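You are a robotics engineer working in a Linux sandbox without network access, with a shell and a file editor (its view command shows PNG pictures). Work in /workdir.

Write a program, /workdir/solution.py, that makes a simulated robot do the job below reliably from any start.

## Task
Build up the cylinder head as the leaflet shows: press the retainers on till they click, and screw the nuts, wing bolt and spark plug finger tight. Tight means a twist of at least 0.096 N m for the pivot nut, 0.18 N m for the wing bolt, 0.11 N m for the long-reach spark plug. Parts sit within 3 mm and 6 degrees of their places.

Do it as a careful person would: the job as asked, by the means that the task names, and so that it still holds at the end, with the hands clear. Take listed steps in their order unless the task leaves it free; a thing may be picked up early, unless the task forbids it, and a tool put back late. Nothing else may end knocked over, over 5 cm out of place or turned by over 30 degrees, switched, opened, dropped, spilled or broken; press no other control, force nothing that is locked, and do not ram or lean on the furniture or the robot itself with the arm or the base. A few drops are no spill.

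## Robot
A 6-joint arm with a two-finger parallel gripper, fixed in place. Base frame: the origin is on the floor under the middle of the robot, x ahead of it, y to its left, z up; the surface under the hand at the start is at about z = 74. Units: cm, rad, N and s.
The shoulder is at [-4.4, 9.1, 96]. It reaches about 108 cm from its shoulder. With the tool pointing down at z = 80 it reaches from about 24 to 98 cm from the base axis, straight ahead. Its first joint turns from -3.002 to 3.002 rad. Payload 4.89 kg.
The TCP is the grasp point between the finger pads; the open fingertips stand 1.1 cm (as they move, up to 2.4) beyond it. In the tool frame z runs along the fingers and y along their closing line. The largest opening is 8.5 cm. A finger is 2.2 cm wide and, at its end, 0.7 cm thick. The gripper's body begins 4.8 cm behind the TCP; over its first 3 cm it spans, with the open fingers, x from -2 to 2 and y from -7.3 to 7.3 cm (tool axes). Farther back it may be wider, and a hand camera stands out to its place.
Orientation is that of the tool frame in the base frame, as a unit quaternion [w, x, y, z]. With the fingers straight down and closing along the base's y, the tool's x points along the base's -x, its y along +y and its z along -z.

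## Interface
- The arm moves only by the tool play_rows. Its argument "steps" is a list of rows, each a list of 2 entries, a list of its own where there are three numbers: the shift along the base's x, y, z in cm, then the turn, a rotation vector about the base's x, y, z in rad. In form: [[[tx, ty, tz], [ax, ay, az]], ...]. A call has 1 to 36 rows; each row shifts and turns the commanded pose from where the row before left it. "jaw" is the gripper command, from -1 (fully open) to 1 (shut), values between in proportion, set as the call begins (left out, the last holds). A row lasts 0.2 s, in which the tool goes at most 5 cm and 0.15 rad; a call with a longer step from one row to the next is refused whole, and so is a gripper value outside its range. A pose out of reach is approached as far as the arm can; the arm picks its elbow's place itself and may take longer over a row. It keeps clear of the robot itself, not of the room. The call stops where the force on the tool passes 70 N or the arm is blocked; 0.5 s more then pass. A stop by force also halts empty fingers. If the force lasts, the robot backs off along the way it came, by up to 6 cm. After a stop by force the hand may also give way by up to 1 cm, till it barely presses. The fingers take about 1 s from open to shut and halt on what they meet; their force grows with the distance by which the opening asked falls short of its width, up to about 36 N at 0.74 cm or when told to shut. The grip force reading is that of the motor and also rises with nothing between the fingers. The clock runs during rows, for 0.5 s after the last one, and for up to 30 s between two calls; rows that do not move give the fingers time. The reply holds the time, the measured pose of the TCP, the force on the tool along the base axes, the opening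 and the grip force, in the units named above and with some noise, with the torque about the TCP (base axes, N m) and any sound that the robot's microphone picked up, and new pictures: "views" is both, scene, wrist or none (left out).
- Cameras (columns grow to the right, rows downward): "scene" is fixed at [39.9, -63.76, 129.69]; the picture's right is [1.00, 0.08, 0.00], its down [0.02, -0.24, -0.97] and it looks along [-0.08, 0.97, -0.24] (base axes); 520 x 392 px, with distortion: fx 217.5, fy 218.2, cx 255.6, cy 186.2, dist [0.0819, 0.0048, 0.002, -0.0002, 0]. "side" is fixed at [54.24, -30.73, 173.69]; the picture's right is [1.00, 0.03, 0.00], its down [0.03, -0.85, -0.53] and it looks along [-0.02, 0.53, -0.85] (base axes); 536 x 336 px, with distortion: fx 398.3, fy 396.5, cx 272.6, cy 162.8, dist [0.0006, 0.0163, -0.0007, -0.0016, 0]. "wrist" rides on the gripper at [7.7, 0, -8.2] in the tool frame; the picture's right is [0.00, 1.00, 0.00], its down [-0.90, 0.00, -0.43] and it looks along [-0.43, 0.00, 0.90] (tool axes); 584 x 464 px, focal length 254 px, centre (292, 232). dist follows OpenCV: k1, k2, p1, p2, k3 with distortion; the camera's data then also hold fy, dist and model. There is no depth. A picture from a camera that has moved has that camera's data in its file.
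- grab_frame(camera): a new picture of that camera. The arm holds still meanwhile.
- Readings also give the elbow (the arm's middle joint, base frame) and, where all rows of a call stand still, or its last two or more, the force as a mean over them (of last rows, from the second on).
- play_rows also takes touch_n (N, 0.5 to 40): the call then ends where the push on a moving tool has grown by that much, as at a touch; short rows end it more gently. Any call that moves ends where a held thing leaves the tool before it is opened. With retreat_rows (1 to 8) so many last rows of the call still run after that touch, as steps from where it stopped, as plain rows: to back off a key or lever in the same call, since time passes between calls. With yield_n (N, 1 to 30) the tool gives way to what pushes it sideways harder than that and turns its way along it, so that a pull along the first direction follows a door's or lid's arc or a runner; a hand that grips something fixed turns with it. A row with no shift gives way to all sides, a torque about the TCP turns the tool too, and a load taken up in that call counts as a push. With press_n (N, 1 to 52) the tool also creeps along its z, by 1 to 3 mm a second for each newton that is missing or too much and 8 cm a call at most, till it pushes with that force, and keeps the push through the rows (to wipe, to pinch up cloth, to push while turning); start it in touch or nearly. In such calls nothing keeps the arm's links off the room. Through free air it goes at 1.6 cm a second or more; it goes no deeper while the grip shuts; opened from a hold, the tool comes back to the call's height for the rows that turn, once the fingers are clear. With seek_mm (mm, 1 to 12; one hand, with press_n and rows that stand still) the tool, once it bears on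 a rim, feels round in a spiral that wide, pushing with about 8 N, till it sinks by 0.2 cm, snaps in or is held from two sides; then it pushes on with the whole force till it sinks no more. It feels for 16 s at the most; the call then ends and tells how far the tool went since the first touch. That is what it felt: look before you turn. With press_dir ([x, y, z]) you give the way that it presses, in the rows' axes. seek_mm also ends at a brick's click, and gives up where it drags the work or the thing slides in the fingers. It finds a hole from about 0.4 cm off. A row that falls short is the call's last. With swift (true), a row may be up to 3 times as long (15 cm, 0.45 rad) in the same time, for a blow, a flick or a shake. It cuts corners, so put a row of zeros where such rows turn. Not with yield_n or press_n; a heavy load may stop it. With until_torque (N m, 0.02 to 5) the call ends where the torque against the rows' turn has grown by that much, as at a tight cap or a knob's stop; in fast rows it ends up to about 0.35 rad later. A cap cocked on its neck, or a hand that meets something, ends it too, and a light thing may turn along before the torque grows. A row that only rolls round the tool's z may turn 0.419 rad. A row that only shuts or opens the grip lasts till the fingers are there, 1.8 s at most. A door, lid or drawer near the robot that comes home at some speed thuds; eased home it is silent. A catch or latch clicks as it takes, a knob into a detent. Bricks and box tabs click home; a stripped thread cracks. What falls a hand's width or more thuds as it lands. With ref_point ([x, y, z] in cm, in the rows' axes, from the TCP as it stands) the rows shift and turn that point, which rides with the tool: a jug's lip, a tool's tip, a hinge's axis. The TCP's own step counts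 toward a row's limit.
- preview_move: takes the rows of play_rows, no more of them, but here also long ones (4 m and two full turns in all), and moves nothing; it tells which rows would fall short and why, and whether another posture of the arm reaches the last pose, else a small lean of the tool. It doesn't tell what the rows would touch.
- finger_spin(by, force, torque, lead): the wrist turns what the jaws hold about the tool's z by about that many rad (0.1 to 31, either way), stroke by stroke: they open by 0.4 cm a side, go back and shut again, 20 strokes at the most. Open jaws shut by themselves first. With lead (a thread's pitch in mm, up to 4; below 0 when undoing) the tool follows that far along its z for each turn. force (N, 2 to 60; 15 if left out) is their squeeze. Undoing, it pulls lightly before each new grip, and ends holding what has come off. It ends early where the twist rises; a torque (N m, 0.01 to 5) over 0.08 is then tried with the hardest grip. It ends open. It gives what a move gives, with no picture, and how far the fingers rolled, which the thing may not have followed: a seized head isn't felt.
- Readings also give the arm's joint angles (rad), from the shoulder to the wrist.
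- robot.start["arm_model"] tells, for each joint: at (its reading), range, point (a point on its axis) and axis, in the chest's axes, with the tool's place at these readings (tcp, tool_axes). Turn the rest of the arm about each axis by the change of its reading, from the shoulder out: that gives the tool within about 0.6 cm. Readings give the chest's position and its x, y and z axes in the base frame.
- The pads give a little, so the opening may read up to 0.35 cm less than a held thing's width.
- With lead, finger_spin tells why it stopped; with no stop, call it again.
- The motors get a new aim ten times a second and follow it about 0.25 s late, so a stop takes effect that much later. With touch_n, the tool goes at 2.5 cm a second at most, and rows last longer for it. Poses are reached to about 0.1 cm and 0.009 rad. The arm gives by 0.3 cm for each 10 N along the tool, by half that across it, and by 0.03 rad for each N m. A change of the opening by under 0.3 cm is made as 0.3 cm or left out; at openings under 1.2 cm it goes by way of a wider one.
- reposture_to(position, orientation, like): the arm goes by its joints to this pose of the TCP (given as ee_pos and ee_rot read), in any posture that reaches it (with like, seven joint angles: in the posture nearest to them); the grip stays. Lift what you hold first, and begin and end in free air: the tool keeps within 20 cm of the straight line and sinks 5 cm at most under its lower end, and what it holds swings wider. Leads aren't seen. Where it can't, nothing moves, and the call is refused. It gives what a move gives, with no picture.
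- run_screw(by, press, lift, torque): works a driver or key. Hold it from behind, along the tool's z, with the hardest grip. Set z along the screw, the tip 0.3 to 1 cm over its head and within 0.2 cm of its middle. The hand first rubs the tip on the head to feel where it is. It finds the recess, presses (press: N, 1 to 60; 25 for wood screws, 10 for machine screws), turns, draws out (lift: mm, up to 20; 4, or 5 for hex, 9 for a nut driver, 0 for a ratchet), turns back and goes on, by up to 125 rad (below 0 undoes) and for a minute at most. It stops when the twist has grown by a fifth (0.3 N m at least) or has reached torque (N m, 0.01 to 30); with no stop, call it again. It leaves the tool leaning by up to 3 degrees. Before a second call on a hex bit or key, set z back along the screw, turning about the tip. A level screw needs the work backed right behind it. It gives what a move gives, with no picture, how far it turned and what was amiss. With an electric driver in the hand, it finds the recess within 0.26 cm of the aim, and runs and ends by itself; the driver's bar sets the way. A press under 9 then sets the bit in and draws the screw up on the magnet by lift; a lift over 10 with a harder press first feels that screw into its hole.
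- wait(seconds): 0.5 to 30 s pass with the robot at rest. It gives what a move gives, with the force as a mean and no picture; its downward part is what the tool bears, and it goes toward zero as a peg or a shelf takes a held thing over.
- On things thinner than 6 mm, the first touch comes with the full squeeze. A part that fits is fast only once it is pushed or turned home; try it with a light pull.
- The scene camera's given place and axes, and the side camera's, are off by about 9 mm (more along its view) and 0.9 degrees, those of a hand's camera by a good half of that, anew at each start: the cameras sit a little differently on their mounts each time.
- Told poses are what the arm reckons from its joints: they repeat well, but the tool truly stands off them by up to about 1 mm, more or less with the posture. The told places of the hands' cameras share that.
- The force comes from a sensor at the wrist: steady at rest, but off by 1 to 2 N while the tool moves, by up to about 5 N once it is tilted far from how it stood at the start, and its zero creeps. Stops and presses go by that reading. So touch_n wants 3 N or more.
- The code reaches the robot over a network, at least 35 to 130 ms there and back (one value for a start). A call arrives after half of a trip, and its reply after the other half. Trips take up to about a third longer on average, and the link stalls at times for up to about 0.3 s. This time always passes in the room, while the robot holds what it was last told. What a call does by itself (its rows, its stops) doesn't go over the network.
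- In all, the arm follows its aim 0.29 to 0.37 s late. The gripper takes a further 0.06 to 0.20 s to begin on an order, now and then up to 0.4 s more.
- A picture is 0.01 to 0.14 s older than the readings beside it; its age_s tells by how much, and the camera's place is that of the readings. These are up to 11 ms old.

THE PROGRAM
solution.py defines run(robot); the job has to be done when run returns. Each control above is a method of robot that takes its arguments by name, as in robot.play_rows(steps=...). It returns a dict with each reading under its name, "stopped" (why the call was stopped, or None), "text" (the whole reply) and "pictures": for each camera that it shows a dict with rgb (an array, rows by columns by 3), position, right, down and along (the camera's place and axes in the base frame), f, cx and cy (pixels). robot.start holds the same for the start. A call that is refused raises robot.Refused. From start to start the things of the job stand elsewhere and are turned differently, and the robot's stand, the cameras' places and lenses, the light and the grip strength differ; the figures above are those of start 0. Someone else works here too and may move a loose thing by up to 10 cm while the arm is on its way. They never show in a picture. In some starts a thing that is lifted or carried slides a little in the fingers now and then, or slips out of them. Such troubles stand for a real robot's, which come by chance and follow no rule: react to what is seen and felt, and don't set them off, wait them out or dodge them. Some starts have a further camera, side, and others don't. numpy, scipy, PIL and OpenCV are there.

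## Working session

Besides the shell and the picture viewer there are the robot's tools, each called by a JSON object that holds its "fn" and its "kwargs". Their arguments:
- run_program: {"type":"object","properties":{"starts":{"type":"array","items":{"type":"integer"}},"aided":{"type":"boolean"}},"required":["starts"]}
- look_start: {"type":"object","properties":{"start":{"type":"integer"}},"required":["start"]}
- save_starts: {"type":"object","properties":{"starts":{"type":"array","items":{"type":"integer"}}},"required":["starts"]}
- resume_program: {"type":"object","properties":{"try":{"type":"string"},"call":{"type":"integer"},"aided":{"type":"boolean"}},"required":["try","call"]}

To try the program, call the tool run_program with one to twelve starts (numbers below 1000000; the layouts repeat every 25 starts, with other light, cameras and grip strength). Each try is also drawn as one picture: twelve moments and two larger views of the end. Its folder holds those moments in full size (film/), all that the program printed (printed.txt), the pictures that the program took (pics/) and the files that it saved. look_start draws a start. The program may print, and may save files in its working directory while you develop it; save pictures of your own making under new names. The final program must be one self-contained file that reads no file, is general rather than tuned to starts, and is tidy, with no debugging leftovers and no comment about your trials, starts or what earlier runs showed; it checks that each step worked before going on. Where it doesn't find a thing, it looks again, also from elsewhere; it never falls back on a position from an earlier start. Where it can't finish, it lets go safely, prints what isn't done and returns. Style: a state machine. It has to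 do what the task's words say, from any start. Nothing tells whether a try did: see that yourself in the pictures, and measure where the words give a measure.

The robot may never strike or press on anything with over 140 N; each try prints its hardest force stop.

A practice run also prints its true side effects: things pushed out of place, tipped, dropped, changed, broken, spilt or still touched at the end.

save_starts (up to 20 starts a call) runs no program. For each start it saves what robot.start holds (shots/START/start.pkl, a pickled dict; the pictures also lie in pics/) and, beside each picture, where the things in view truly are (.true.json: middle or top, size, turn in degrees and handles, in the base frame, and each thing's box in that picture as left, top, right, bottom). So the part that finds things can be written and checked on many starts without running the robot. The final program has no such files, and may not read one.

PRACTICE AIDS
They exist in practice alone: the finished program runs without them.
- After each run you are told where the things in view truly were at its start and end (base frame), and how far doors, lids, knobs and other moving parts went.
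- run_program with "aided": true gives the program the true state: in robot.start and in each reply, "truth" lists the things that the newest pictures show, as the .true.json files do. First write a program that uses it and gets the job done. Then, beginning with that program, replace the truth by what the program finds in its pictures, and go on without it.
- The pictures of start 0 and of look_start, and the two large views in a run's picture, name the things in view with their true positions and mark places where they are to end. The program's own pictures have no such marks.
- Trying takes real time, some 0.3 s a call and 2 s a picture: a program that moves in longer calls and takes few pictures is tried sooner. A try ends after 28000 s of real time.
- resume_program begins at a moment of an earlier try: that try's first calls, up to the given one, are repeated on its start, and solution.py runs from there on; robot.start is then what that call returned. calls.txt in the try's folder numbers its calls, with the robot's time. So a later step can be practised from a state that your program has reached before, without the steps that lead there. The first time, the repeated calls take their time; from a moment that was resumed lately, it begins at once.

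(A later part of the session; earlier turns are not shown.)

```bash
cd /workdir; cat src/60_job.py
```

```text
# ---------------------------------------------------------------------------------------------
# The job
# ---------------------------------------------------------------------------------------------

TABLE_GUESS = 74.0
ANY_WAY = 15 * DEG
STROKE_END = 2.7
# Where a part is tried, along the fingers' closing line and across it, till it finds its way in.
PROBES = [(0, 0), (0, 0.16), (0, -0.16), (0.14, 0), (-0.14, 0), (0, 0.33), (0, -0.33),
          (0.16, 0.2), (-0.16, -0.2), (0.16, -0.2), (-0.16, 0.2), (0, 0.5), (0, -0.5)]
MOST_SETBACKS = 12


class Step:
    """A part and its place on the head. Its foot clears everything at 'clear', has to find its way
    in at 'entry', comes to rest at 'rests' (or up to 'slack' higher) and is home at 'ends'."""

    def __init__(self, kind, at, clear, entry, rests, slack, ends, period=ANY_WAY):
        self.kind, self.at, self.period = kind, at, period
        self.clear, self.entry, self.rests, self.slack, self.ends = clear, entry, rests, slack, ends


STEPS = (
    [Step("spring", (VALVE_X, y), STUD_TOP, 13.5, 10.03, 0.6, 10.03) for y in SIDES]
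    + [Step("retainer", (VALVE_X, y), STUD_TOP, 13.5, 12.2, 0.6, 12.13) for y in SIDES]
    + [Step("rod", (SOCKET_X, y), STUD_TOP, 10.6, 3.45, 1.0, 3.45) for y in SIDES]
    + [Step("rocker", (0, y), STUD_TOP, STUD_TOP, 13.6, 0.6, 13.6, FULL) for y in SIDES]
    + [Step("nut", (0, y), STUD_TOP, STUD_TOP, 15.65, 0.5, 15.0) for y in SIDES]
    + [Step("gasket", (0, 0), 16.3, 11.0, 10.9, 0.5, 10.03, np.pi),
       Step("cover", (0, 0), 16.3, 10.9, 10.3, 0.28, 10.3, np.pi),
       Step("bolt", (0, 0), 18.4, 18.4, 11.4, 0.4, 10.75),
       Step("plug", PLUG_HOLE, 8.5, 8.5, 7.15, 0.6, 6.55)])
NAMES = {"spring": "valve spring", "retainer": "spring retainer", "rod": "push rod", "rocker": "rocker arm",
         "nut": "pivot nut", "gasket": "cover gasket", "cover": "rocker cover", "bolt": "wing bolt",
         "plug": "spark plug"}
LARGE = ("head", "rack", "cover", "gasket")


class Wrench:
    """How the fingers turn a threaded part: their tips' height over the table, their opening
    between strokes, the turn of a stroke, the most strokes, the twist to end at, the turn after
    which they fit the part again, and their tilt."""

    def __init__(self, tips, opening, stroke, strokes, twist, period=ANY_WAY, tilt=0.0):
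        self.tips, self.opening, self.period, self.tilt = tips, opening, period, tilt
        self.stroke, self.strokes, self.twist = stroke, strokes, twist


# The plug is run down by its insulator and tightened by its hexagon, which is close to the cover.
WRENCHES = {
    "nut": [Wrench(15.3, 2.8, 300 * DEG, 13, 0.2, 60 * DEG)],
    "bolt": [Wrench(19.5, 4.6, 180 * DEG, 19, 0.33, np.pi)],
    "plug": [Wrench(12.75, 2.1, 305 * DEG, 7, 0.06), Wrench(9.5, 3.2, 56 * DEG, 6, 0.25, tilt=12 * DEG)],
}

# Where the camera looks down from, in the head's frame, and how the hand is turned there.
SURVEY_HEIGHT = 30.0
SURVEY_SPOTS = ([(x, y, 0) for x, row in ((-25, (15, -15, -40)), (-5, (-40, -15, 15)), (12, (15, -15, -40)))
                 for y in row]
                + [(10, -50, 90), (10, -28, 90), (10, -8, 90), (10, 18, -90),
                   (-15, 18, -90), (-15, -8, -90), (-15, -28, -90), (-15, -48, 90)])
WORK_AREA = ((-3, -15, 0), 52)


class State(enum.Enum):
    ORIENT = enum.auto()
    SURVEY = enum.auto()
    CHOOSE = enum.auto()
    SEARCH = enum.auto()
    LOOK = enum.auto()
    FETCH = enum.auto()
    PUT = enum.auto()
    FASTEN = enum.auto()
    CHECK = enum.auto()
    RECOVER = enum.auto()
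    SET_DOWN = enum.auto()
    FINISH = enum.auto()
    DONE = enum.auto()


class Job:
    """The state machine. Each state is the method of its name, and gives the next state."""

    def __init__(self, robot):
        self.arm = Arm(robot)
        self.bench = Bench(TABLE_GUESS)
        self.planner = Planner(self.arm, self.bench)
        self.eyes = Eyes(self.arm, self.bench)
        self.steps = list(STEPS)
        self.views = []
        self.part = self.grasp = self.place = self.held = self.lost = None
        self.fast = False
        self.setback, self.setbacks = None, 0
        self.resume = State.ORIENT

    def run(self):
        state = State.ORIENT
        while state is not State.DONE:
            try:
                state = getattr(self, state.name.lower())()
            except Setback as setback:
                self.setback, self.setbacks = setback, self.setbacks + 1
                state = State.RECOVER if self.setbacks < MOST_SETBACKS + 3 else State.FINISH

    # ----- Moving and looking -----

    def travel(self, goal, opening=MAX_OPENING):
        self.arm.play(self.planner.route(goal, opening), rest=1, jaw=self.arm.jaw(opening))

    def carry(self, goal):
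        load = apply(self.held, self.part.points())
        self.arm.play(self.planner.route(goal, self.arm.width, [self.part], load), rest=1)

    def look_from(self, pose, opening=MAX_OPENING):
        self.travel(pose, opening)
        return self.eyes.snap()

    def look_down(self, point, yaw, opening=MAX_OPENING):
        return self.look_from(self.planner.viewpoint(point, yaw, opening), opening)

    def tour(self, origin, spots):
        yaw = azimuth(origin[:3, 0])
        return [self.look_down(apply(origin, (x, y, SURVEY_HEIGHT)), yaw + turn * DEG) for x, y, turn in spots]

    def look_round(self, point, rolls):
        """Views with the hand straight over a point and the camera on several sides of it."""
        straight = self.arm.kinematics.solve([frame(hand(0), point)])[2][0]
        rolls = sorted(rolls, reverse=self.arm.roll > 0)
        return [self.look_from(frame(hand(straight - roll * DEG), point)) for roll in rolls]

    def missing(self):
        """The kinds of the things that the job needs and whose places are not known."""
        needed = collections.Counter([step.kind for step in STEPS] + ["head", "rack"])
        return list((needed - collections.Counter(thing.kind for thing in self.bench.things)).elements())

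    def take_stock(self, views, centre, half, fallen):
        """Adds to the bench the missing things that the views show."""
        bench, eyes = self.bench, self.eyes
        eyes.find([kind for kind in self.missing() if kind in LARGE], views, centre, half, 0.35, fallen)
        if bench.all("gasket") and not bench.all("stand"):
            bench.things.append(Thing("stand", shifted(bench.all("gasket")[0].pose, -STAND_HEIGHT * UP)))
        for kind in SHAFTS:
            for place in self.rack_holes(kind):
                if kind in self.missing():
                    eyes.find_at(Thing(kind, place.pose), views)
        eyes.find([kind for kind in self.missing() if kind not in LARGE], views, centre, half, 0.18, fallen)

    def feel_table(self):
        """Touches the table lightly: pictures alone leave its height open by a centimetre or so."""
        spot = self.planner.free_spots(2.0, self.arm.pose[:3, 3])[0]
        touching = frame(hand(azimuth(spot)), spot + fingertip(1.0) * UP)
        self.travel(shifted(touching, APPROACH * UP), 1.0)
        self.arm.feel(shifted(touching, 2 * UP), 0.4)
        if not self.arm.feel(shifted(touching, -2.2 * UP)):
            raise Setback("the table is not where the pictures show it")
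        self.eyes.raise_bench(self.arm.pose[2, 3] - touching[2, 3])
        self.arm.slide(APPROACH * UP)

    # ----- Places -----

    def seat(self):
        """The place of the present step's part."""
        step = self.steps[0]
        pose = self.bench.head.pose @ level(*step.at, step.rests)
        if step.kind == "bolt":
            pose[:2, 3] = apply(self.bench.all("cover")[0].pose, (0, 0, 8))[:2]
        return Place("seat", pose, step.period, step.clear - step.rests, step.entry - step.rests, step.slack)

    def rack_holes(self, kind):
        """The rack's free holes for a part of that kind."""
        foot = 1.1 if kind == "plug" else 0.0
        poses = [rack.pose @ level(*at, foot) for rack in self.bench.all("rack") for at in RACK_HOLES.get(kind, ())]
        return [Place("rack", pose, ANY_WAY, 3 - foot, 3 - foot, 0.8) for pose in poses
                if all(gap(pose, other.pose) > 0.6 or not other.upright for other in self.bench.all(kind))]

    def plan(self):
        """Chooses a grasp, and where to bring the part with it: to its seat if that can be done,
        else into the rack or to a spot on the table from where it can."""
        planner, part = self.planner, self.part
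        goals = [self.seat()] + ([] if part.upright else self.rack_holes(part.kind))
        found = (planner.choose(part, planner.easy_grasps(part), goals)
                 or planner.choose_rest(part, planner.grasps(part, False), goals)
                 or planner.choose(part, planner.grasps(part, True), goals))
        if found is None:
            raise Setback(f"the {NAMES[part.kind]} cannot be taken where it is")
        self.grasp, self.place = found

    # ----- States -----

    def orient(self):
        """Looks over the bench from high up till it has found the head and the leaflet behind it."""
        arm, bench, eyes = self.arm, self.bench, self.eyes
        first, height = azimuth(arm.pose[:3, 3]), max(arm.pose[2, 3], TABLE_GUESS + 38)
        further = sorted(np.arange(-60, 61, 30) * DEG, key=lambda bearing: abs(bearing - first))
        self.views = [eyes.snap()]
        for bearing in [first] + further[1:]:
            side = -DEG if bearing > 0 else DEG
            self.views += [self.look_from(frame(hand(bearing + side * yaw),
                                                radius * heading(bearing + side * aside) + height * UP))
                           for radius, aside, yaw in ((55, 0, 0), (70, 10, 60))]
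            bench.things = []
            bench.table = calibrate(eyes.camera, self.views) or TABLE_GUESS
            if (eyes.find(["head"], self.views, 65 * heading(bearing), 50, 0.4)
                    and eyes.find(["leaflet"], self.views, bench.head.middle, 60, 0.7)):
                head, leaflet = bench.things
                head.pose = max((head.pose @ level(0, 0, 0, k * np.pi / 2) for k in range(4)),
                                key=lambda pose: pose[:3, 0] @ leaflet.pose[:3, 0])
                return State.SURVEY
        raise Setback("the cylinder head was not found")

    def survey(self):
        """Looks at the whole work area, learns how the camera sits, and finds all things."""
        bench, eyes = self.bench, self.eyes
        head, leaflet = bench.things
        views = self.tour(head.pose, SURVEY_SPOTS)
        close = self.look_round(apply(head.pose, (0, 0, STUD_TOP + 6)), (-135, -45, 45, 135))
        table = calibrate(eyes.camera, self.views + views + close) or bench.table
        leaflet.pose, bench.table = shifted(leaflet.pose, (table - bench.table) * UP), table
        eyes.settle(leaflet, eyes.best_views(leaflet, self.views + views), 1.0)
        self.views, bench.things = [], [leaflet]
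        self.take_stock(views + close, apply(head.pose, WORK_AREA[0]), WORK_AREA[1], False)
        if not bench.all("head"):
            raise Setback("the cylinder head was not found")
        eyes.settle(bench.head, close, 0.1)
        bench.outline_area()
        self.feel_table()
        self.resume, self.setbacks = State.CHOOSE, 0
        return State.SEARCH if self.missing() else State.CHOOSE

    def choose(self):
        """Takes the nearest part for the leaflet's next step."""
        self.resume = State.CHOOSE
        if not self.steps:
            return State.FINISH
        parts = self.bench.loose(self.steps[0].kind)
        if not parts:
            return State.SEARCH
        if self.part not in parts:
            self.part = min(parts, key=lambda part: gap(part.pose, self.bench.head.pose))
        return State.LOOK

    def search(self):
        """Looks for what is missing round where it was last, or else over the whole work area."""
        head = self.bench.head.pose
        if self.lost is None:
            origin = head @ level(*(6 * heading(2.4 * self.setbacks)))
            self.take_stock(self.tour(origin, SURVEY_SPOTS), apply(head, WORK_AREA[0]), WORK_AREA[1], True)
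            if not self.bench.loose(self.steps[0].kind):
                raise Setback(f"the {NAMES[self.steps[0].kind]} was not found")
            return State.CHOOSE
        origin, self.lost = frame(head[:3, :3], (*self.lost[:2], self.bench.table)), None
        views = self.tour(origin, [(-8, 6, -45), (-8, -6, 45), (2, -9, 90), (2, 9, -90)])
        self.take_stock(views, origin[:3, 3], 24, True)
        return State.CHOOSE

    def lose(self, point):
        self.bench.things.remove(self.part)
        self.part, self.held, self.lost = None, None, point
        return State.SEARCH

    def look(self):
        """Looks from above whether the part is still where it was."""
        part = self.part
        point = np.r_[part.middle[:2], part.top + 15 + 0.8 * part.shape.radius]
        self.views = [self.look_down(point, azimuth(point))]
        return State.FETCH if self.eyes.confirm(part, self.views) else self.lose(part.middle)

    def fetch(self):
        """Looks at the part from close by till the hand stands right for it, grips it and lifts it."""
        arm, part = self.arm, self.part
        while True:
            self.plan()
            ready = shifted(self.grasp.pose, APPROACH * UP)
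            if len(self.views) > 3 or len(self.views) > 1 and len(line(arm.pose, ready, 0.7)) <= 2:
                break
            self.views.append(self.look_from(ready, self.grasp.opening))
            if not self.eyes.confirm(part, self.views):
                return self.lose(part.middle)
        grasp = self.grasp
        self.travel(ready, grasp.opening)
        if arm.feel(shifted(grasp.pose, UP), 0.4) or arm.feel(grasp.pose, 0.15):
            if arm.pose[2, 3] > grasp.pose[2, 3] + 0.25:
                part.failed_grasps.append(grasp.pose)
                raise Setback(f"the fingers met something beside the {NAMES[part.kind]}")
            arm.slide(0.12 * UP)
        arm.set_jaws(0)
        if not max(0.2, grasp.hold.width - 0.8) < arm.width < grasp.hold.width + 0.5:
            part.failed_grasps.append(grasp.pose)
            raise Setback(f"the fingers did not close on the {NAMES[part.kind]}")
        self.held = grasp.centred(inverse(arm.pose) @ part.pose)
        if arm.slide(4 * UP, 0.5, touch_n=15):
            self.held = None
            raise Setback(f"the {NAMES[part.kind]} is caught")
        return State.PUT

    def put(self):
        """Carries the part over its place, lowers it in, and lets go unless it is to be turned."""
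        arm, part, place = self.arm, self.part, self.place
        poses = self.planner.placements(part, self.grasp, self.held, place)
        if not poses:
            raise Setback(f"there is no room to put the {NAMES[part.kind]} down")
        self.carry(shifted(poses[0], (place.clear + HOVER) * UP) @ inverse(self.held))
        arm.sounds = []
        self.insert(poses[0])
        part.pose, self.held = poses[0], None
        if place.name == "table":
            part.pose = shifted(part.pose, -LET_GO * UP)
        if not (place.name == "seat" and part.kind in WRENCHES and self.grasp.hold.fits == "upright"):
            arm.set_jaws(self.grasp.release)
            arm.slide(-RETREAT * arm.pose[:3, 2], 0.7)
        if self.setbacks >= MOST_SETBACKS:
            return State.FINISH
        return State.FASTEN if place.name == "seat" else State.LOOK

    def insert(self, pose):
        """Lowers the held part to the pose; where it meets a rim, tries again a little aside."""
        arm, height = self.arm, self.place.entry
        self.held = self.eyes.in_hand(self.part, self.held, self.grasp.hold, 0.04 if self.setbacks else 0.012)
        axes = rot(azimuth(arm.pose[:3, 1]) * UP)
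        for along, across in PROBES:
            tool = shifted(pose, axes @ (along, across, 0)) @ inverse(self.held)
            for rise, step in ((height + 0.7, 0.4), (height + 0.3, 0.2), (-0.6, 0.12)):
                if arm.feel(shifted(tool, rise * UP), step):
                    break
            height = (arm.pose @ self.held)[2, 3] - pose[2, 3]
            if height < self.place.slack:
                return
            arm.slide(0.9 * UP, 0.3)
        raise Setback(f"the {NAMES[self.part.kind]} did not go into its place")

    def fasten(self):
        """Presses a retainer home, or screws a threaded part down."""
        self.resume, self.fast = State.CHECK, False
        if self.part.kind == "retainer":
            self.fast = self.press()
        elif self.part.kind in WRENCHES:
            for wrench in WRENCHES[self.part.kind]:
                tight = self.screw(wrench)
            self.fast = tight
        else:
            self.fast = True
        return State.CHECK

    def press(self):
        """Pushes the retainer down its stem with the fingertips. Tells whether it clicked."""
        arm = self.arm
        top = self.part.pose[:3, 3] + 1.07 * UP
        touching = frame(hand(tilt_and_yaw(arm.pose)[1]), top + fingertip(1.1) * UP)
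        arm.set_jaws(1.1)
        arm.go(shifted(touching, 1.2 * UP))
        unloaded = arm.force[2]
        arm.feel(shifted(touching, -0.5 * UP))
        while (not arm.heard("snap") and abs(arm.force[2] - unloaded) < 52
               and arm.pose[2, 3] > touching[2, 3] - 0.8):
            arm.slide(-0.25 * UP, 0.13, rest=2)
        arm.slide(6 * UP, 0.7)
        return arm.heard("snap")

    def wrench_pose(self, wrench):
        """The tool pose at which a stroke begins."""
        pose = self.part.pose
        tips = np.r_[pose[:2, 3], self.bench.table + wrench.tips]
        if wrench.tilt:
            rotation = hand(azimuth(self.bench.head.pose[:3, 1]) + wrench.stroke / 2, -wrench.tilt)
            return frame(rotation, tips + 0.55 * UP - 1.9 * rotation[:, 2])
        origin = tips + fingertip(2.0) * UP
        yaws = azimuth(pose[:3, 0]) + np.arange(0, FULL, wrench.period)
        poses = [frame(hand(yaw), origin) for yaw in yaws]
        rolls = self.arm.kinematics.solve(poses)[2]
        return poses[np.argmin(abs(rolls - (STROKE_END - wrench.stroke)) + 9 * (abs(rolls) > STROKE_END))]

    def screw(self, wrench):
        """Turns the part in strokes. Tells whether it took the wrench's twist."""
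        arm, name = self.arm, NAMES[self.part.kind]
        start = self.wrench_pose(wrench)
        if arm.opening > 0:
            self.travel(shifted(start, 6 * UP), wrench.opening)
            if arm.feel(shifted(start, UP), 0.3) or arm.feel(start, 0.2):
                raise Setback(f"the fingers did not get round the {name}")
        unloaded = arm.twist(4)
        tight = False
        for _ in range(wrench.strokes):
            arm.set_jaws(0)
            if arm.width < 0.2:
                raise Setback(f"the {name} is not on its thread")
            tight = self.wind(wrench, wrench.stroke if wrench.tilt else STROKE_END - arm.roll, unloaded)
            arm.set_jaws(wrench.opening)
            if tight:
                break
            arm.turn(-wrench.stroke, self.pivot(wrench), 0.14 if wrench.tilt else 0.4)
            arm.go(start if wrench.tilt else frame(hand(tilt_and_yaw(arm.pose)[1]), start[:3, 3]))
        arm.slide(6 * UP, 0.8)
        return tight

    def pivot(self, wrench):
        return self.part.pose[:3, 3] if wrench.tilt else self.arm.pose[:3, 3]

    def wind(self, wrench, angle, unloaded):
        """One stroke: quickly till the part resists, then bit by bit. Tells whether it is tight."""
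        arm, end, careful = self.arm, self.arm.roll + angle, 0
        while end - arm.roll > 0.08:
            if not careful:
                step = 0.05 if wrench.tilt else 0.3
                careful = 10 * arm.turn(end - arm.roll, self.pivot(wrench), step, until_torque=0.06)
                continue
            twist = arm.twist() - unloaded
            if twist > wrench.twist and arm.twist(3) - unloaded > wrench.twist:
                return True
            careful -= twist < 0.05
            arm.turn(0.035 if twist > wrench.twist / 2 else 0.06, self.pivot(wrench), 0.1)
        return False

    def check(self):
        """Looks whether the part sits where it should."""
        part, step, name = self.part, self.steps[0], NAMES[self.part.kind]
        goal = shifted(part.pose, (self.bench.table + step.ends - part.pose[2, 3]) * UP)
        point = np.r_[part.middle[:2], max(part.top, self.bench.table + STUD_TOP) + 6]
        views = self.look_round(point, (-90, 0) if part.kind == "plug" else (-50, 50))
        turns = (0, *TWINS.get(part.kind, ())) if part.kind in (*WRENCHES, "rocker") else (0,)
        starts = [goal @ level(0, 0, rise, turn * DEG) for turn in turns for rise in (0, 0.6)]
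        if self.eyes.inspect(part, views, starts) < 0.25:
            return self.lose(part.middle)
        offset = part.middle - apply(goal, part.shape.middle)
        turn = rotvec(part.pose[:3, :3] @ goal[:3, :3].T) * [1, 1, part.kind not in WRENCHES]
        in_line = np.hypot(*offset[:2]) < 0.3 and np.linalg.norm(turn) < 5 * DEG
        if in_line and part.kind in (*WRENCHES, "retainer") and not (self.fast and offset[2] < 0.4):
            part.pose, self.resume = shifted(part.pose, -offset * [1, 1, 0]), State.FASTEN
            raise Setback(f"the {name} is not fast")
        if not in_line or offset[2] > 0.3:
            self.resume = State.CHOOSE
            raise Setback(f"the {name} does not sit right")
        if part.kind != "cover":
            part.pose = goal
        part.fitted, self.setbacks = True, 0
        self.steps.pop(0)
        return State.CHOOSE

    def recover(self):
        """Gets the hand clear after a setback, and takes the step up again."""
        arm = self.arm
        if self.held is None:
            arm.set_jaws(max(arm.opening, arm.width + 0.8))
            arm.slide(APPROACH * UP, 0.7)
            return self.resume if self.setbacks < MOST_SETBACKS else State.FINISH
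        pose = arm.pose @ self.held
        if isinstance(self.setback, Slip):
            state = self.lose(apply(pose, self.part.shape.middle))
            arm.slide(3 * UP)
            return state if self.setbacks < MOST_SETBACKS else State.FINISH
        arm.slide(max(2.0, self.place.pose[2, 3] + self.place.clear + HOVER - pose[2, 3]) * UP, 0.5)
        return State.PUT if self.setbacks % 2 and self.setbacks < MOST_SETBACKS else State.SET_DOWN

    def set_down(self):
        """Chooses a spot on the table for a part that is to be taken afresh."""
        self.part.pose = self.arm.pose @ self.held
        for place in self.planner.rests(self.part):
            if self.planner.placements(self.part, self.grasp, self.held, place):
                self.place = place
                break
        return State.PUT

    def finish(self):
        """Takes the hand clear, and tells what is not done."""
        if self.steps:
            print(f"Not done, as {self.setback}:", ", ".join(NAMES[step.kind] for step in self.steps))
        try:
            self.arm.slide(max(0, self.bench.table + 34 - self.arm.pose[2, 3]) * UP, 2.0)
        except Setback:
            pass
        return State.DONE


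def run(robot):
    Job(robot).run()
```

```bash
cd /workdir; cat src/50_vision.py src/55_search.py
```

```text
# ---------------------------------------------------------------------------------------------
# Seeing
# ---------------------------------------------------------------------------------------------

# Brightness and two colour differences; the latter count for more, as shadows leave them alone.
OPPONENT = np.array([[1 / 3, 1 / 3, 1 / 3], [1.0, -1.0, 0.0], [0.35, 0.35, -0.7]], np.float32)


def gripper(opening):
    """The gripper's shape in the tool frame. It hides things; only its pads' edges are looked for."""
    tip, half = fingertip(opening), opening / 2
    spread = opening / MAX_OPENING

    def strip(depth, y0, y1):
        return oblong(depth, (y1 - y0) / 2) + (0, (y0 + y1) / 2)

    face = np.vstack([oblong(1.1, 1.875, 0.5)[:8], oblong(1.1, 1.875)[2:]])
    solids = [prism(oblong(3.9, 5.5, 2), -9, -5.6, role="plain")]
    for yaw in (0, np.pi):
        finger = [prism(face, -half - 0.74, -half - 0.04, (0, tip - 1.875)).moved(ON_EDGE),
                  Solid(strip(0.9, half + 0.75, half + 1.9), strip(0.8, half + 0.75, half + 1.4),
                        tip - 3.8, tip - 0.7, "plain"),
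                  Solid(strip(2.0, 0.4 + spread, 6.6), strip(1.5, half + 0.3, half + 2.8),
                        -6.5, tip - 4.2, "plain")]
        solids += [solid.moved(level(0, 0, 0, yaw)) for solid in finger]
    return Shape(solids)


def sample(image, pixels):
    """The image's values at any array of pixel positions."""
    flat = np.asarray(pixels, np.float32).reshape(-1, 2)
    padded = np.vstack([flat, np.zeros((-len(flat) % 512 + 512, 2), np.float32)]).reshape(-1, 512, 2)
    values = cv2.remap(image, padded, None, cv2.INTER_LINEAR)
    return values.reshape(-1, *image.shape[2:])[:len(flat)].reshape(*np.shape(pixels)[:-1], *image.shape[2:])


def edge_field(colour, noise):
    """At each pixel the edge's direction, doubled, as a vector that is near 1 long on a clear edge."""
    gx, gy = (cv2.Sobel(colour, cv2.CV_32F, *order, scale=1 / 8) for order in ((1, 0), (0, 1)))
    xx, yy, xy = (gx * gx).sum(2), (gy * gy).sum(2), (gx * gy).sum(2)
    return np.dstack([xx - yy, 2 * xy]) / (xx + yy + noise ** 2)[..., None]


def doubled(normals):
    return np.stack([normals[..., 0] ** 2 - normals[..., 1] ** 2, 2 * normals[..., 0] * normals[..., 1]], -1)


def log_colour(colours):
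    red, green, blue = np.log(colours.reshape(-1, 3) + 4.0).T
    return np.median([red - green, blue - green, (red + green + blue) / 3], 1)


class Camera:
    """How the wrist camera sits: as told, and how far it truly stands off that."""

    def __init__(self):
        self.offset = np.zeros(6)
        self.mounts = []

    def correction(self, offset=None):
        offset = self.offset if offset is None else offset
        return frame(rot(offset[3:]), offset[:3])

    @property
    def mount(self):
        mean = np.mean(self.mounts, 0)
        return frame(Rotation.from_matrix(mean[:3, :3]).as_matrix(), mean[:3, 3])


class View:
    """A picture of the wrist camera."""

    def __init__(self, camera, picture, tool, opening):
        axes = np.array([picture["right"], picture["down"], picture["along"]]).T
        self.camera = camera
        self.told = frame(Rotation.from_matrix(axes).as_matrix(), picture["position"])
        camera.mounts.append(inverse(tool) @ self.told)
        self.tool = self.told @ inverse(camera.mount)
        self.gripper = Thing("gripper", self.tool, gripper(opening))
        self.rgb = np.ascontiguousarray(picture["rgb"], np.uint8)
        self.size = np.array(self.rgb.shape[1::-1])
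        self.focal, self.centre = picture["f"], np.array([picture["cx"], picture["cy"]]) - 0.5
        self.colour = cv2.GaussianBlur(cv2.transform(self.rgb.astype(np.float32), OPPONENT), (0, 0), 0.8)
        slope = np.linalg.norm(np.diff(self.colour[:self.size[1] // 2], axis=1), axis=2)
        self.noise = np.float32(2.5 * np.median(slope))
        self.field = edge_field(self.colour, self.noise)
        self.usual = log_colour(self.rgb[:self.size[1] // 2:4, ::4])

    @property
    def pose(self):
        return self.told @ self.camera.correction()

    def project(self, points, pose=None):
        local = apply(inverse(self.pose if pose is None else pose), points)
        return self.centre + self.focal * local[..., :2] / np.maximum(local[..., 2:], 0.5)

    def inside(self, pixels, margin=4):
        return ((pixels > margin) & (pixels < self.size - margin)).all(-1)

    def open_area(self, things=(), margin=5):
        """1 at the pixels that neither the gripper nor one of the things covers."""
        area = np.ones(self.rgb.shape[:2], np.uint8)
        for thing in [self.gripper, *things]:
            for corners in thing.shape.corners:
                hull = cv2.convexHull(self.project(apply(thing.pose, corners)).astype(np.int32))
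                cv2.fillConvexPoly(area, hull, 0)
        return cv2.erode(area, np.ones((margin, margin), np.uint8))

    def features(self):
        """Rays to the picture's distinct spots, and their descriptors."""
        sift = cv2.SIFT_create(1200, contrastThreshold=0.008, enable_precise_upscale=True)
        spots, descriptors = sift.detectAndCompute(cv2.cvtColor(self.rgb, cv2.COLOR_RGB2GRAY),
                                                   self.open_area(margin=21))
        pixels = np.array([spot.pt for spot in spots]).reshape(-1, 2)
        return unit(np.c_[(pixels - self.centre) / self.focal, np.ones(len(pixels))]), descriptors


class Outline:
    """The edge points of a thing that one view should show, with their normals in the picture."""

    def __init__(self, thing, view, others):
        eye = view.pose[:3, 3]
        shown = thing.shape.outline(apply(inverse(thing.pose), eye))
        points = apply(thing.pose, thing.shape.edges[shown, 0])
        pixels = view.project(points)
        along = view.project(points + 0.01 * thing.shape.edges[shown, 1] @ thing.pose[:3, :3].T) - pixels
        length = 100 * np.linalg.norm(along, axis=1) * np.linalg.norm(points - eye, axis=1) / view.focal
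        keep = view.inside(pixels) & (length > 0.3)
        sight = unit(eye - thing.middle)
        for other in [view.gripper, *others]:
            aside = np.linalg.norm(np.cross(other.middle - thing.middle, sight))
            if other is not thing and keep.any() and aside < other.shape.radius + thing.shape.radius:
                keep[keep] = ~other.hides(points[keep], eye)
        self.view, self.index = view, shown[keep]
        self.share = keep.mean() if len(keep) else 0.0
        self.points, self.weights = thing.shape.edges[self.index, 0], np.minimum(length[keep], 1)
        self.normals = unit(along[keep])[:, ::-1] * (1, -1)

    def agreement(self, poses):
        """For each pose of the thing, how well each point lies on an edge of its direction."""
        points = self.points @ poses[:, :3, :3].transpose(0, 2, 1) + poses[:, None, :3, 3]
        return (sample(self.view.field, self.view.project(points)) * doubled(self.normals)).sum(-1)

    def nearest_edges(self, pose, reach):
        """For each point the place along its normal where the picture has an edge, and its weight."""
        pixels = self.view.project(apply(pose, self.points))
        steps = np.arange(-reach - 1, reach + 1.01, 0.5)
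        across = pixels[:, None] + steps[:, None] * self.normals[:, None]
        sideways = (self.normals[:, ::-1] * (1, -1))[:, None]
        profile = sum(sample(self.view.colour, across + k * sideways) for k in (-1, 0, 1)) / 3
        slope = np.linalg.norm(profile[:, 2:] - profile[:, :-2], axis=2)
        middle = slope[:, 1:-1]
        peaks = np.where((middle >= slope[:, :-2]) & (middle >= slope[:, 2:]), middle, 0)
        merit = peaks / (peaks + 2 * self.view.noise) * np.exp(-0.5 * (steps[2:-2] / reach) ** 2)
        best, rows = merit.argmax(1), np.arange(len(pixels))
        before, peak, after = (slope[rows, best + k] for k in range(3))
        offset = steps[best + 2] + 0.25 * (before - after) / np.minimum(before - 2 * peak + after, -1e-6)
        strength = peaks[rows, best] ** 2
        return ((pixels * self.normals).sum(1) + np.where(strength > 0, offset, 0),
                strength / (strength + (2 * self.view.noise) ** 2))


class Doubt:
    """How far a pose may be off: spreads along and about three axes through a pivot."""

    def __init__(self, pose, pivot, shift, turn, axes=np.eye(3)):
        self.pose, self.pivot = pose, pivot
        self.shifts, self.turns = axes * np.asarray(shift, float), axes * np.asarray(turn, float)

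    def poses(self, amounts):
        """The poses that are off by so many spreads, six numbers to a row."""
        turn = Rotation.from_rotvec(amounts[:, 3:] @ self.turns.T).as_matrix()
        poses = np.tile(np.eye(4), (len(amounts), 1, 1))
        poses[:, :3, :3] = turn @ self.pose[:3, :3]
        poses[:, :3, 3] = self.pivot + turn @ (self.pose[:3, 3] - self.pivot) + amounts[:, :3] @ self.shifts.T
        return poses


def outlines(thing, views, others):
    found = [Outline(thing, view, others) for view in views]
    return [outline for outline in found if len(outline.points) >= 8]


def likeness(seen, poses):
    """For each pose, how well the views show the outlines there: 0 by chance, 1 at best."""
    if not seen:
        return np.zeros(len(poses))
    return np.average(np.hstack([outline.agreement(poses) for outline in seen]), 1,
                      np.hstack([outline.weights for outline in seen]))


def fit(thing, views, others, doubt, tries=400):
    """Moves the thing, within the doubt, to where its edges lie on those of the pictures.
    Gives its likeness there."""
    amounts, scatter = np.zeros(6), 1.0
    random = np.random.default_rng(0)
    for _ in range(3):
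        thing.pose = doubt.poses(amounts[None])[0]
        seen = outlines(thing, views, others)
        if not seen:
            return 0.0
        trials = amounts + np.vstack([np.zeros(6), scatter * random.normal(size=(tries, 6))])
        amounts = trials[np.argmax(likeness(seen, doubt.poses(trials)) - 0.003 * (trials ** 2).sum(1))]
        scatter *= 0.4
    for reach in (3.0, 2.0, 1.5, 1.5):
        thing.pose = doubt.poses(amounts[None])[0]
        seen = outlines(thing, views, others)
        if not seen:
            return 0.0
        targets, weights = np.hstack([outline.nearest_edges(thing.pose, reach) for outline in seen])
        for _ in range(3):
            poses = doubt.poses(amounts + np.vstack([np.zeros(6), 0.01 * np.eye(6)]))
            places = np.hstack([(outline.view.project(outline.points @ poses[:, :3, :3].transpose(0, 2, 1)
                                                      + poses[:, None, :3, 3]) * outline.normals).sum(-1)
                                for outline in seen])
            error, slopes = targets - places[0], (places[1:] - places[0]) / 0.01
            weighted = slopes * weights / (1 + (error / (0.35 * reach)) ** 2)
            amounts = amounts + np.linalg.solve(weighted @ slopes.T + 4 * np.eye(6), weighted @ error - 4 * amounts)
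    thing.pose = doubt.poses(amounts[None])[0]
    return likeness(seen, thing.pose[None])[0]


def calibrate(camera, views):
    """Finds how the camera truly sits from spots that several views share. Gives the table's height."""
    features = [view.features() for view in views]
    pairs = []
    for (a, (rays_a, keys_a)), (b, (rays_b, keys_b)) in itertools.combinations(zip(views, features), 2):
        if 4 < gap(a.told, b.told) < 45 and min(len(rays_a), len(rays_b)) > 2:
            pairs += [(a.told, rays_a[best.queryIdx], b.told, rays_b[best.trainIdx])
                      for best, second in cv2.BFMatcher().knnMatch(keys_a, keys_b, k=2)
                      if best.distance < 0.72 * second.distance]
    if len(pairs) < 40:
        return None
    told_a, rays_a, told_b, rays_b = map(np.array, zip(*pairs))

    def sights(offset):
        a, b = told_a @ camera.correction(offset), told_b @ camera.correction(offset)
        return (a[:, :3, 3], np.einsum("nij,nj->ni", a[:, :3, :3], rays_a),
                b[:, :3, 3], np.einsum("nij,nj->ni", b[:, :3, :3], rays_b))

    def misses(offset):
        eye_a, a, eye_b, b = sights(offset)
        across_a, across_b = np.cross(unit(eye_b - eye_a), a), np.cross(unit(eye_b - eye_a), b)
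        miss = (across_a * b).sum(1) / np.sqrt((across_a ** 2 + across_b ** 2).sum(1) + 1e-6)
        return np.r_[views[0].focal * miss, offset * np.repeat([0.6, 30], 3)]

    for scale in (4, 1.5, 0.5):
        camera.offset = least_squares(misses, camera.offset, loss="cauchy", f_scale=scale,
                                      x_scale=np.repeat([1, 0.02], 3)).x
    eye_a, a, eye_b, b = sights(camera.offset)
    normal = np.cross(a, b)
    good = (abs(misses(camera.offset)[:-6]) < 1) & (np.linalg.norm(normal, axis=1) > 0.15)
    ranges = (np.cross(eye_b - eye_a, b) * normal).sum(1)[good] / (normal ** 2).sum(1)[good]
    heights = eye_a[good, 2] + ranges * a[good, 2]
    if len(heights) < 20:
        return None
    support = np.exp(-((heights[:, None] - heights) / 0.25) ** 2).sum(1)
    return float(np.median(heights[abs(heights - heights[support.argmax()]) < 0.3]))


class Chart:
    """The views' edges laid onto level planes over a square of the table, to search things on."""

    def __init__(self, views, table, centre, half, cell, known=()):
        self.table, self.cell = table, cell
        self.count = fft.next_fast_len(int(2 * half / cell))
        self.corner = np.asarray(centre[:2]) - cell * self.count / 2
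        self.views = [(view, view.open_area(known).astype(np.float32)) for view in views]
        self.spectra = {}

    def spectrum(self, height):
        if height not in self.spectra:
            total = np.zeros((self.count, self.count, 2), np.float32)
            weights = np.full((self.count, self.count), 0.02, np.float32)
            steps = self.cell * np.arange(self.count, dtype=np.float32)
            for view, area in self.views:
                back = inverse(view.pose)
                origin = apply(back, [*self.corner, self.table + height])
                plane = np.c_[back[:3, :2] * self.cell, origin]
                lens = np.array([[view.focal, 0, view.centre[0]], [0, view.focal, view.centre[1]], [0, 0, 1]])
                colour, shown = (cv2.warpPerspective(image, lens @ plane, weights.shape,
                                                     flags=cv2.INTER_LINEAR | cv2.WARP_INVERSE_MAP)
                                 for image in (view.colour, area))
                x, y, z = (view.pose[:3, 3] - [*self.corner, self.table + height]).astype(np.float32)
                squared = (steps - x) ** 2 + (steps[:, None] - y) ** 2 + z ** 2
                weight = cv2.erode(shown, None) * (z ** 2 / squared) ** 2 * (900 / squared)
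                weight *= origin[2] + back[2, 0] * steps + back[2, 1] * steps[:, None] > 1
                total += weight[..., None] * edge_field(colour, view.noise * view.focal * self.cell / np.sqrt(squared))
                weights += weight
            field = cv2.GaussianBlur(total / weights[..., None], (0, 0), 0.6)
            self.spectra[height] = fft.fft2(field[..., 0] + 1j * field[..., 1])
        return self.spectra[height]

    def search(self, kind, rest, period, count):
        """The likeliest poses of a thing that rests so, turned any way about the vertical."""
        shape = SHAPES[kind]
        rest = shifted(rest, -apply(rest, shape.middle) * [1, 1, 0])
        edges = shape.edges[shape.outline(apply(inverse(rest), 500 * UP))]
        points, directions = apply(rest, edges[:, 0]), edges[:, 1] @ rest[:3, :3].T
        grade = 1.5 * self.cell
        heights = np.round(np.round(points[:, 2] / grade) * grade, 2)
        useful = np.hypot(directions[:, 0], directions[:, 1]) > 0.5
        layers = sorted(set(heights), key=lambda height: -(useful & (heights == height)).sum())[:3]
        useful &= np.isin(heights, layers)
        places = (points[:, 0] + 1j * points[:, 1]) / self.cell
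        phases = -np.exp(2j * np.arctan2(directions[:, 1], directions[:, 0])) / useful.sum()
        best = np.zeros((self.count, self.count), np.float32)
        yaws = np.zeros_like(best)
        turns = max(1, int(period * abs(places).max() / 2))
        for yaw in np.arange(turns) * period / turns:
            product = 0
            for height in layers:
                chosen = useful & (heights == height)
                cells = np.round(places[chosen] * np.exp(1j * yaw))
                kernel = np.zeros(best.shape, np.complex64)
                np.add.at(kernel, (cells.imag.astype(int), cells.real.astype(int)), phases[chosen] * np.exp(2j * yaw))
                product = product + self.spectrum(height) * fft.fft2(kernel).conj()
            match = fft.ifft2(product).real
            yaws[match > best] = yaw
            np.maximum(best, match, out=best)
        reach = int(0.9 / self.cell) * 2 + 3
        rows, columns = np.nonzero((best == cv2.dilate(best, np.ones((reach, reach)))) & (best > 0.1))
        order = np.argsort(-best[rows, columns])[:count]
        return [level(*(self.corner + self.cell * np.array([column, row])), self.table, yaws[row, column]) @ rest
                for row, column in zip(rows[order], columns[order])]


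# How things rest, each with the turn after which it looks the same: first as they are laid out,
# then as they may lie after a fall.
STANDING = level(0, 0, 0)
FULL = 2 * np.pi
RESTS = {
    "head": [(STANDING, FULL)],
    "rack": [(STANDING, FULL)],
    "leaflet": [(frame(rot([0, -LEAFLET_SLOPE, 0])), FULL)],
    "cover": [(STANDING, np.pi)],
    "gasket": [(level(0, 0, STAND_HEIGHT), np.pi), (STANDING, np.pi)],
    "spring": [(STANDING, 0), (lying("spring"), np.pi)],
    "retainer": [(STANDING, 0), (lying("retainer"), np.pi)],
    "nut": [(STANDING, 60 * DEG), (lying("nut"), np.pi)],
    "rocker": [(STANDING, FULL), (lying("rocker", 90 * DEG), FULL)],
    "rod": [(lying("rod"), np.pi)],
    "bolt": [(lying("bolt", 90 * DEG), FULL), (lying("bolt", 90 * DEG, 0.65), FULL)],
    "plug": [(lying("plug"), FULL), (lying("plug", lift=0.65), FULL)],
}
# Each thing's colour against the bench's: the logarithms of red over green, of blue over green,
# and of the brightness.
STEEL = (-0.1, 0.12, 0.0)
TINTS = {
    "head": (-0.11, 0.14, -0.2), "rack": (-0.29, 0.41, -0.1), "leaflet": (-0.15, 0.18, 0.5),
    "cover": (0.71, 0.12, -0.4), "gasket": (0.2, -0.11, -0.2), "spring": (-0.38, -0.16, -0.3),
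    "retainer": (0.02, 0.07, -0.75), "rocker": (0.02, -0.22, -0.2), "nut": STEEL, "rod": STEEL,
    "bolt": STEEL, "plug": STEEL,
}


def tint(thing, seen):
    """The thing's colour just inside its edges, against the picture's usual colour."""
    tints = []
    for outline in seen:
        point, _, first, second = thing.shape.edges[outline.index].transpose(1, 0, 2)
        inner = np.vstack([point + 0.22 * way for way in (-unit(first + second), unit(first - second))])
        inner = inner[thing.shape.contains(inner)]
        if len(inner):
            view = outline.view
            colours = sample(view.rgb, view.project(apply(thing.pose, inner)))
            tints.append(log_colour(colours) - view.usual)
    return np.median(tints, 0) if tints else np.full(3, 9.0)
```

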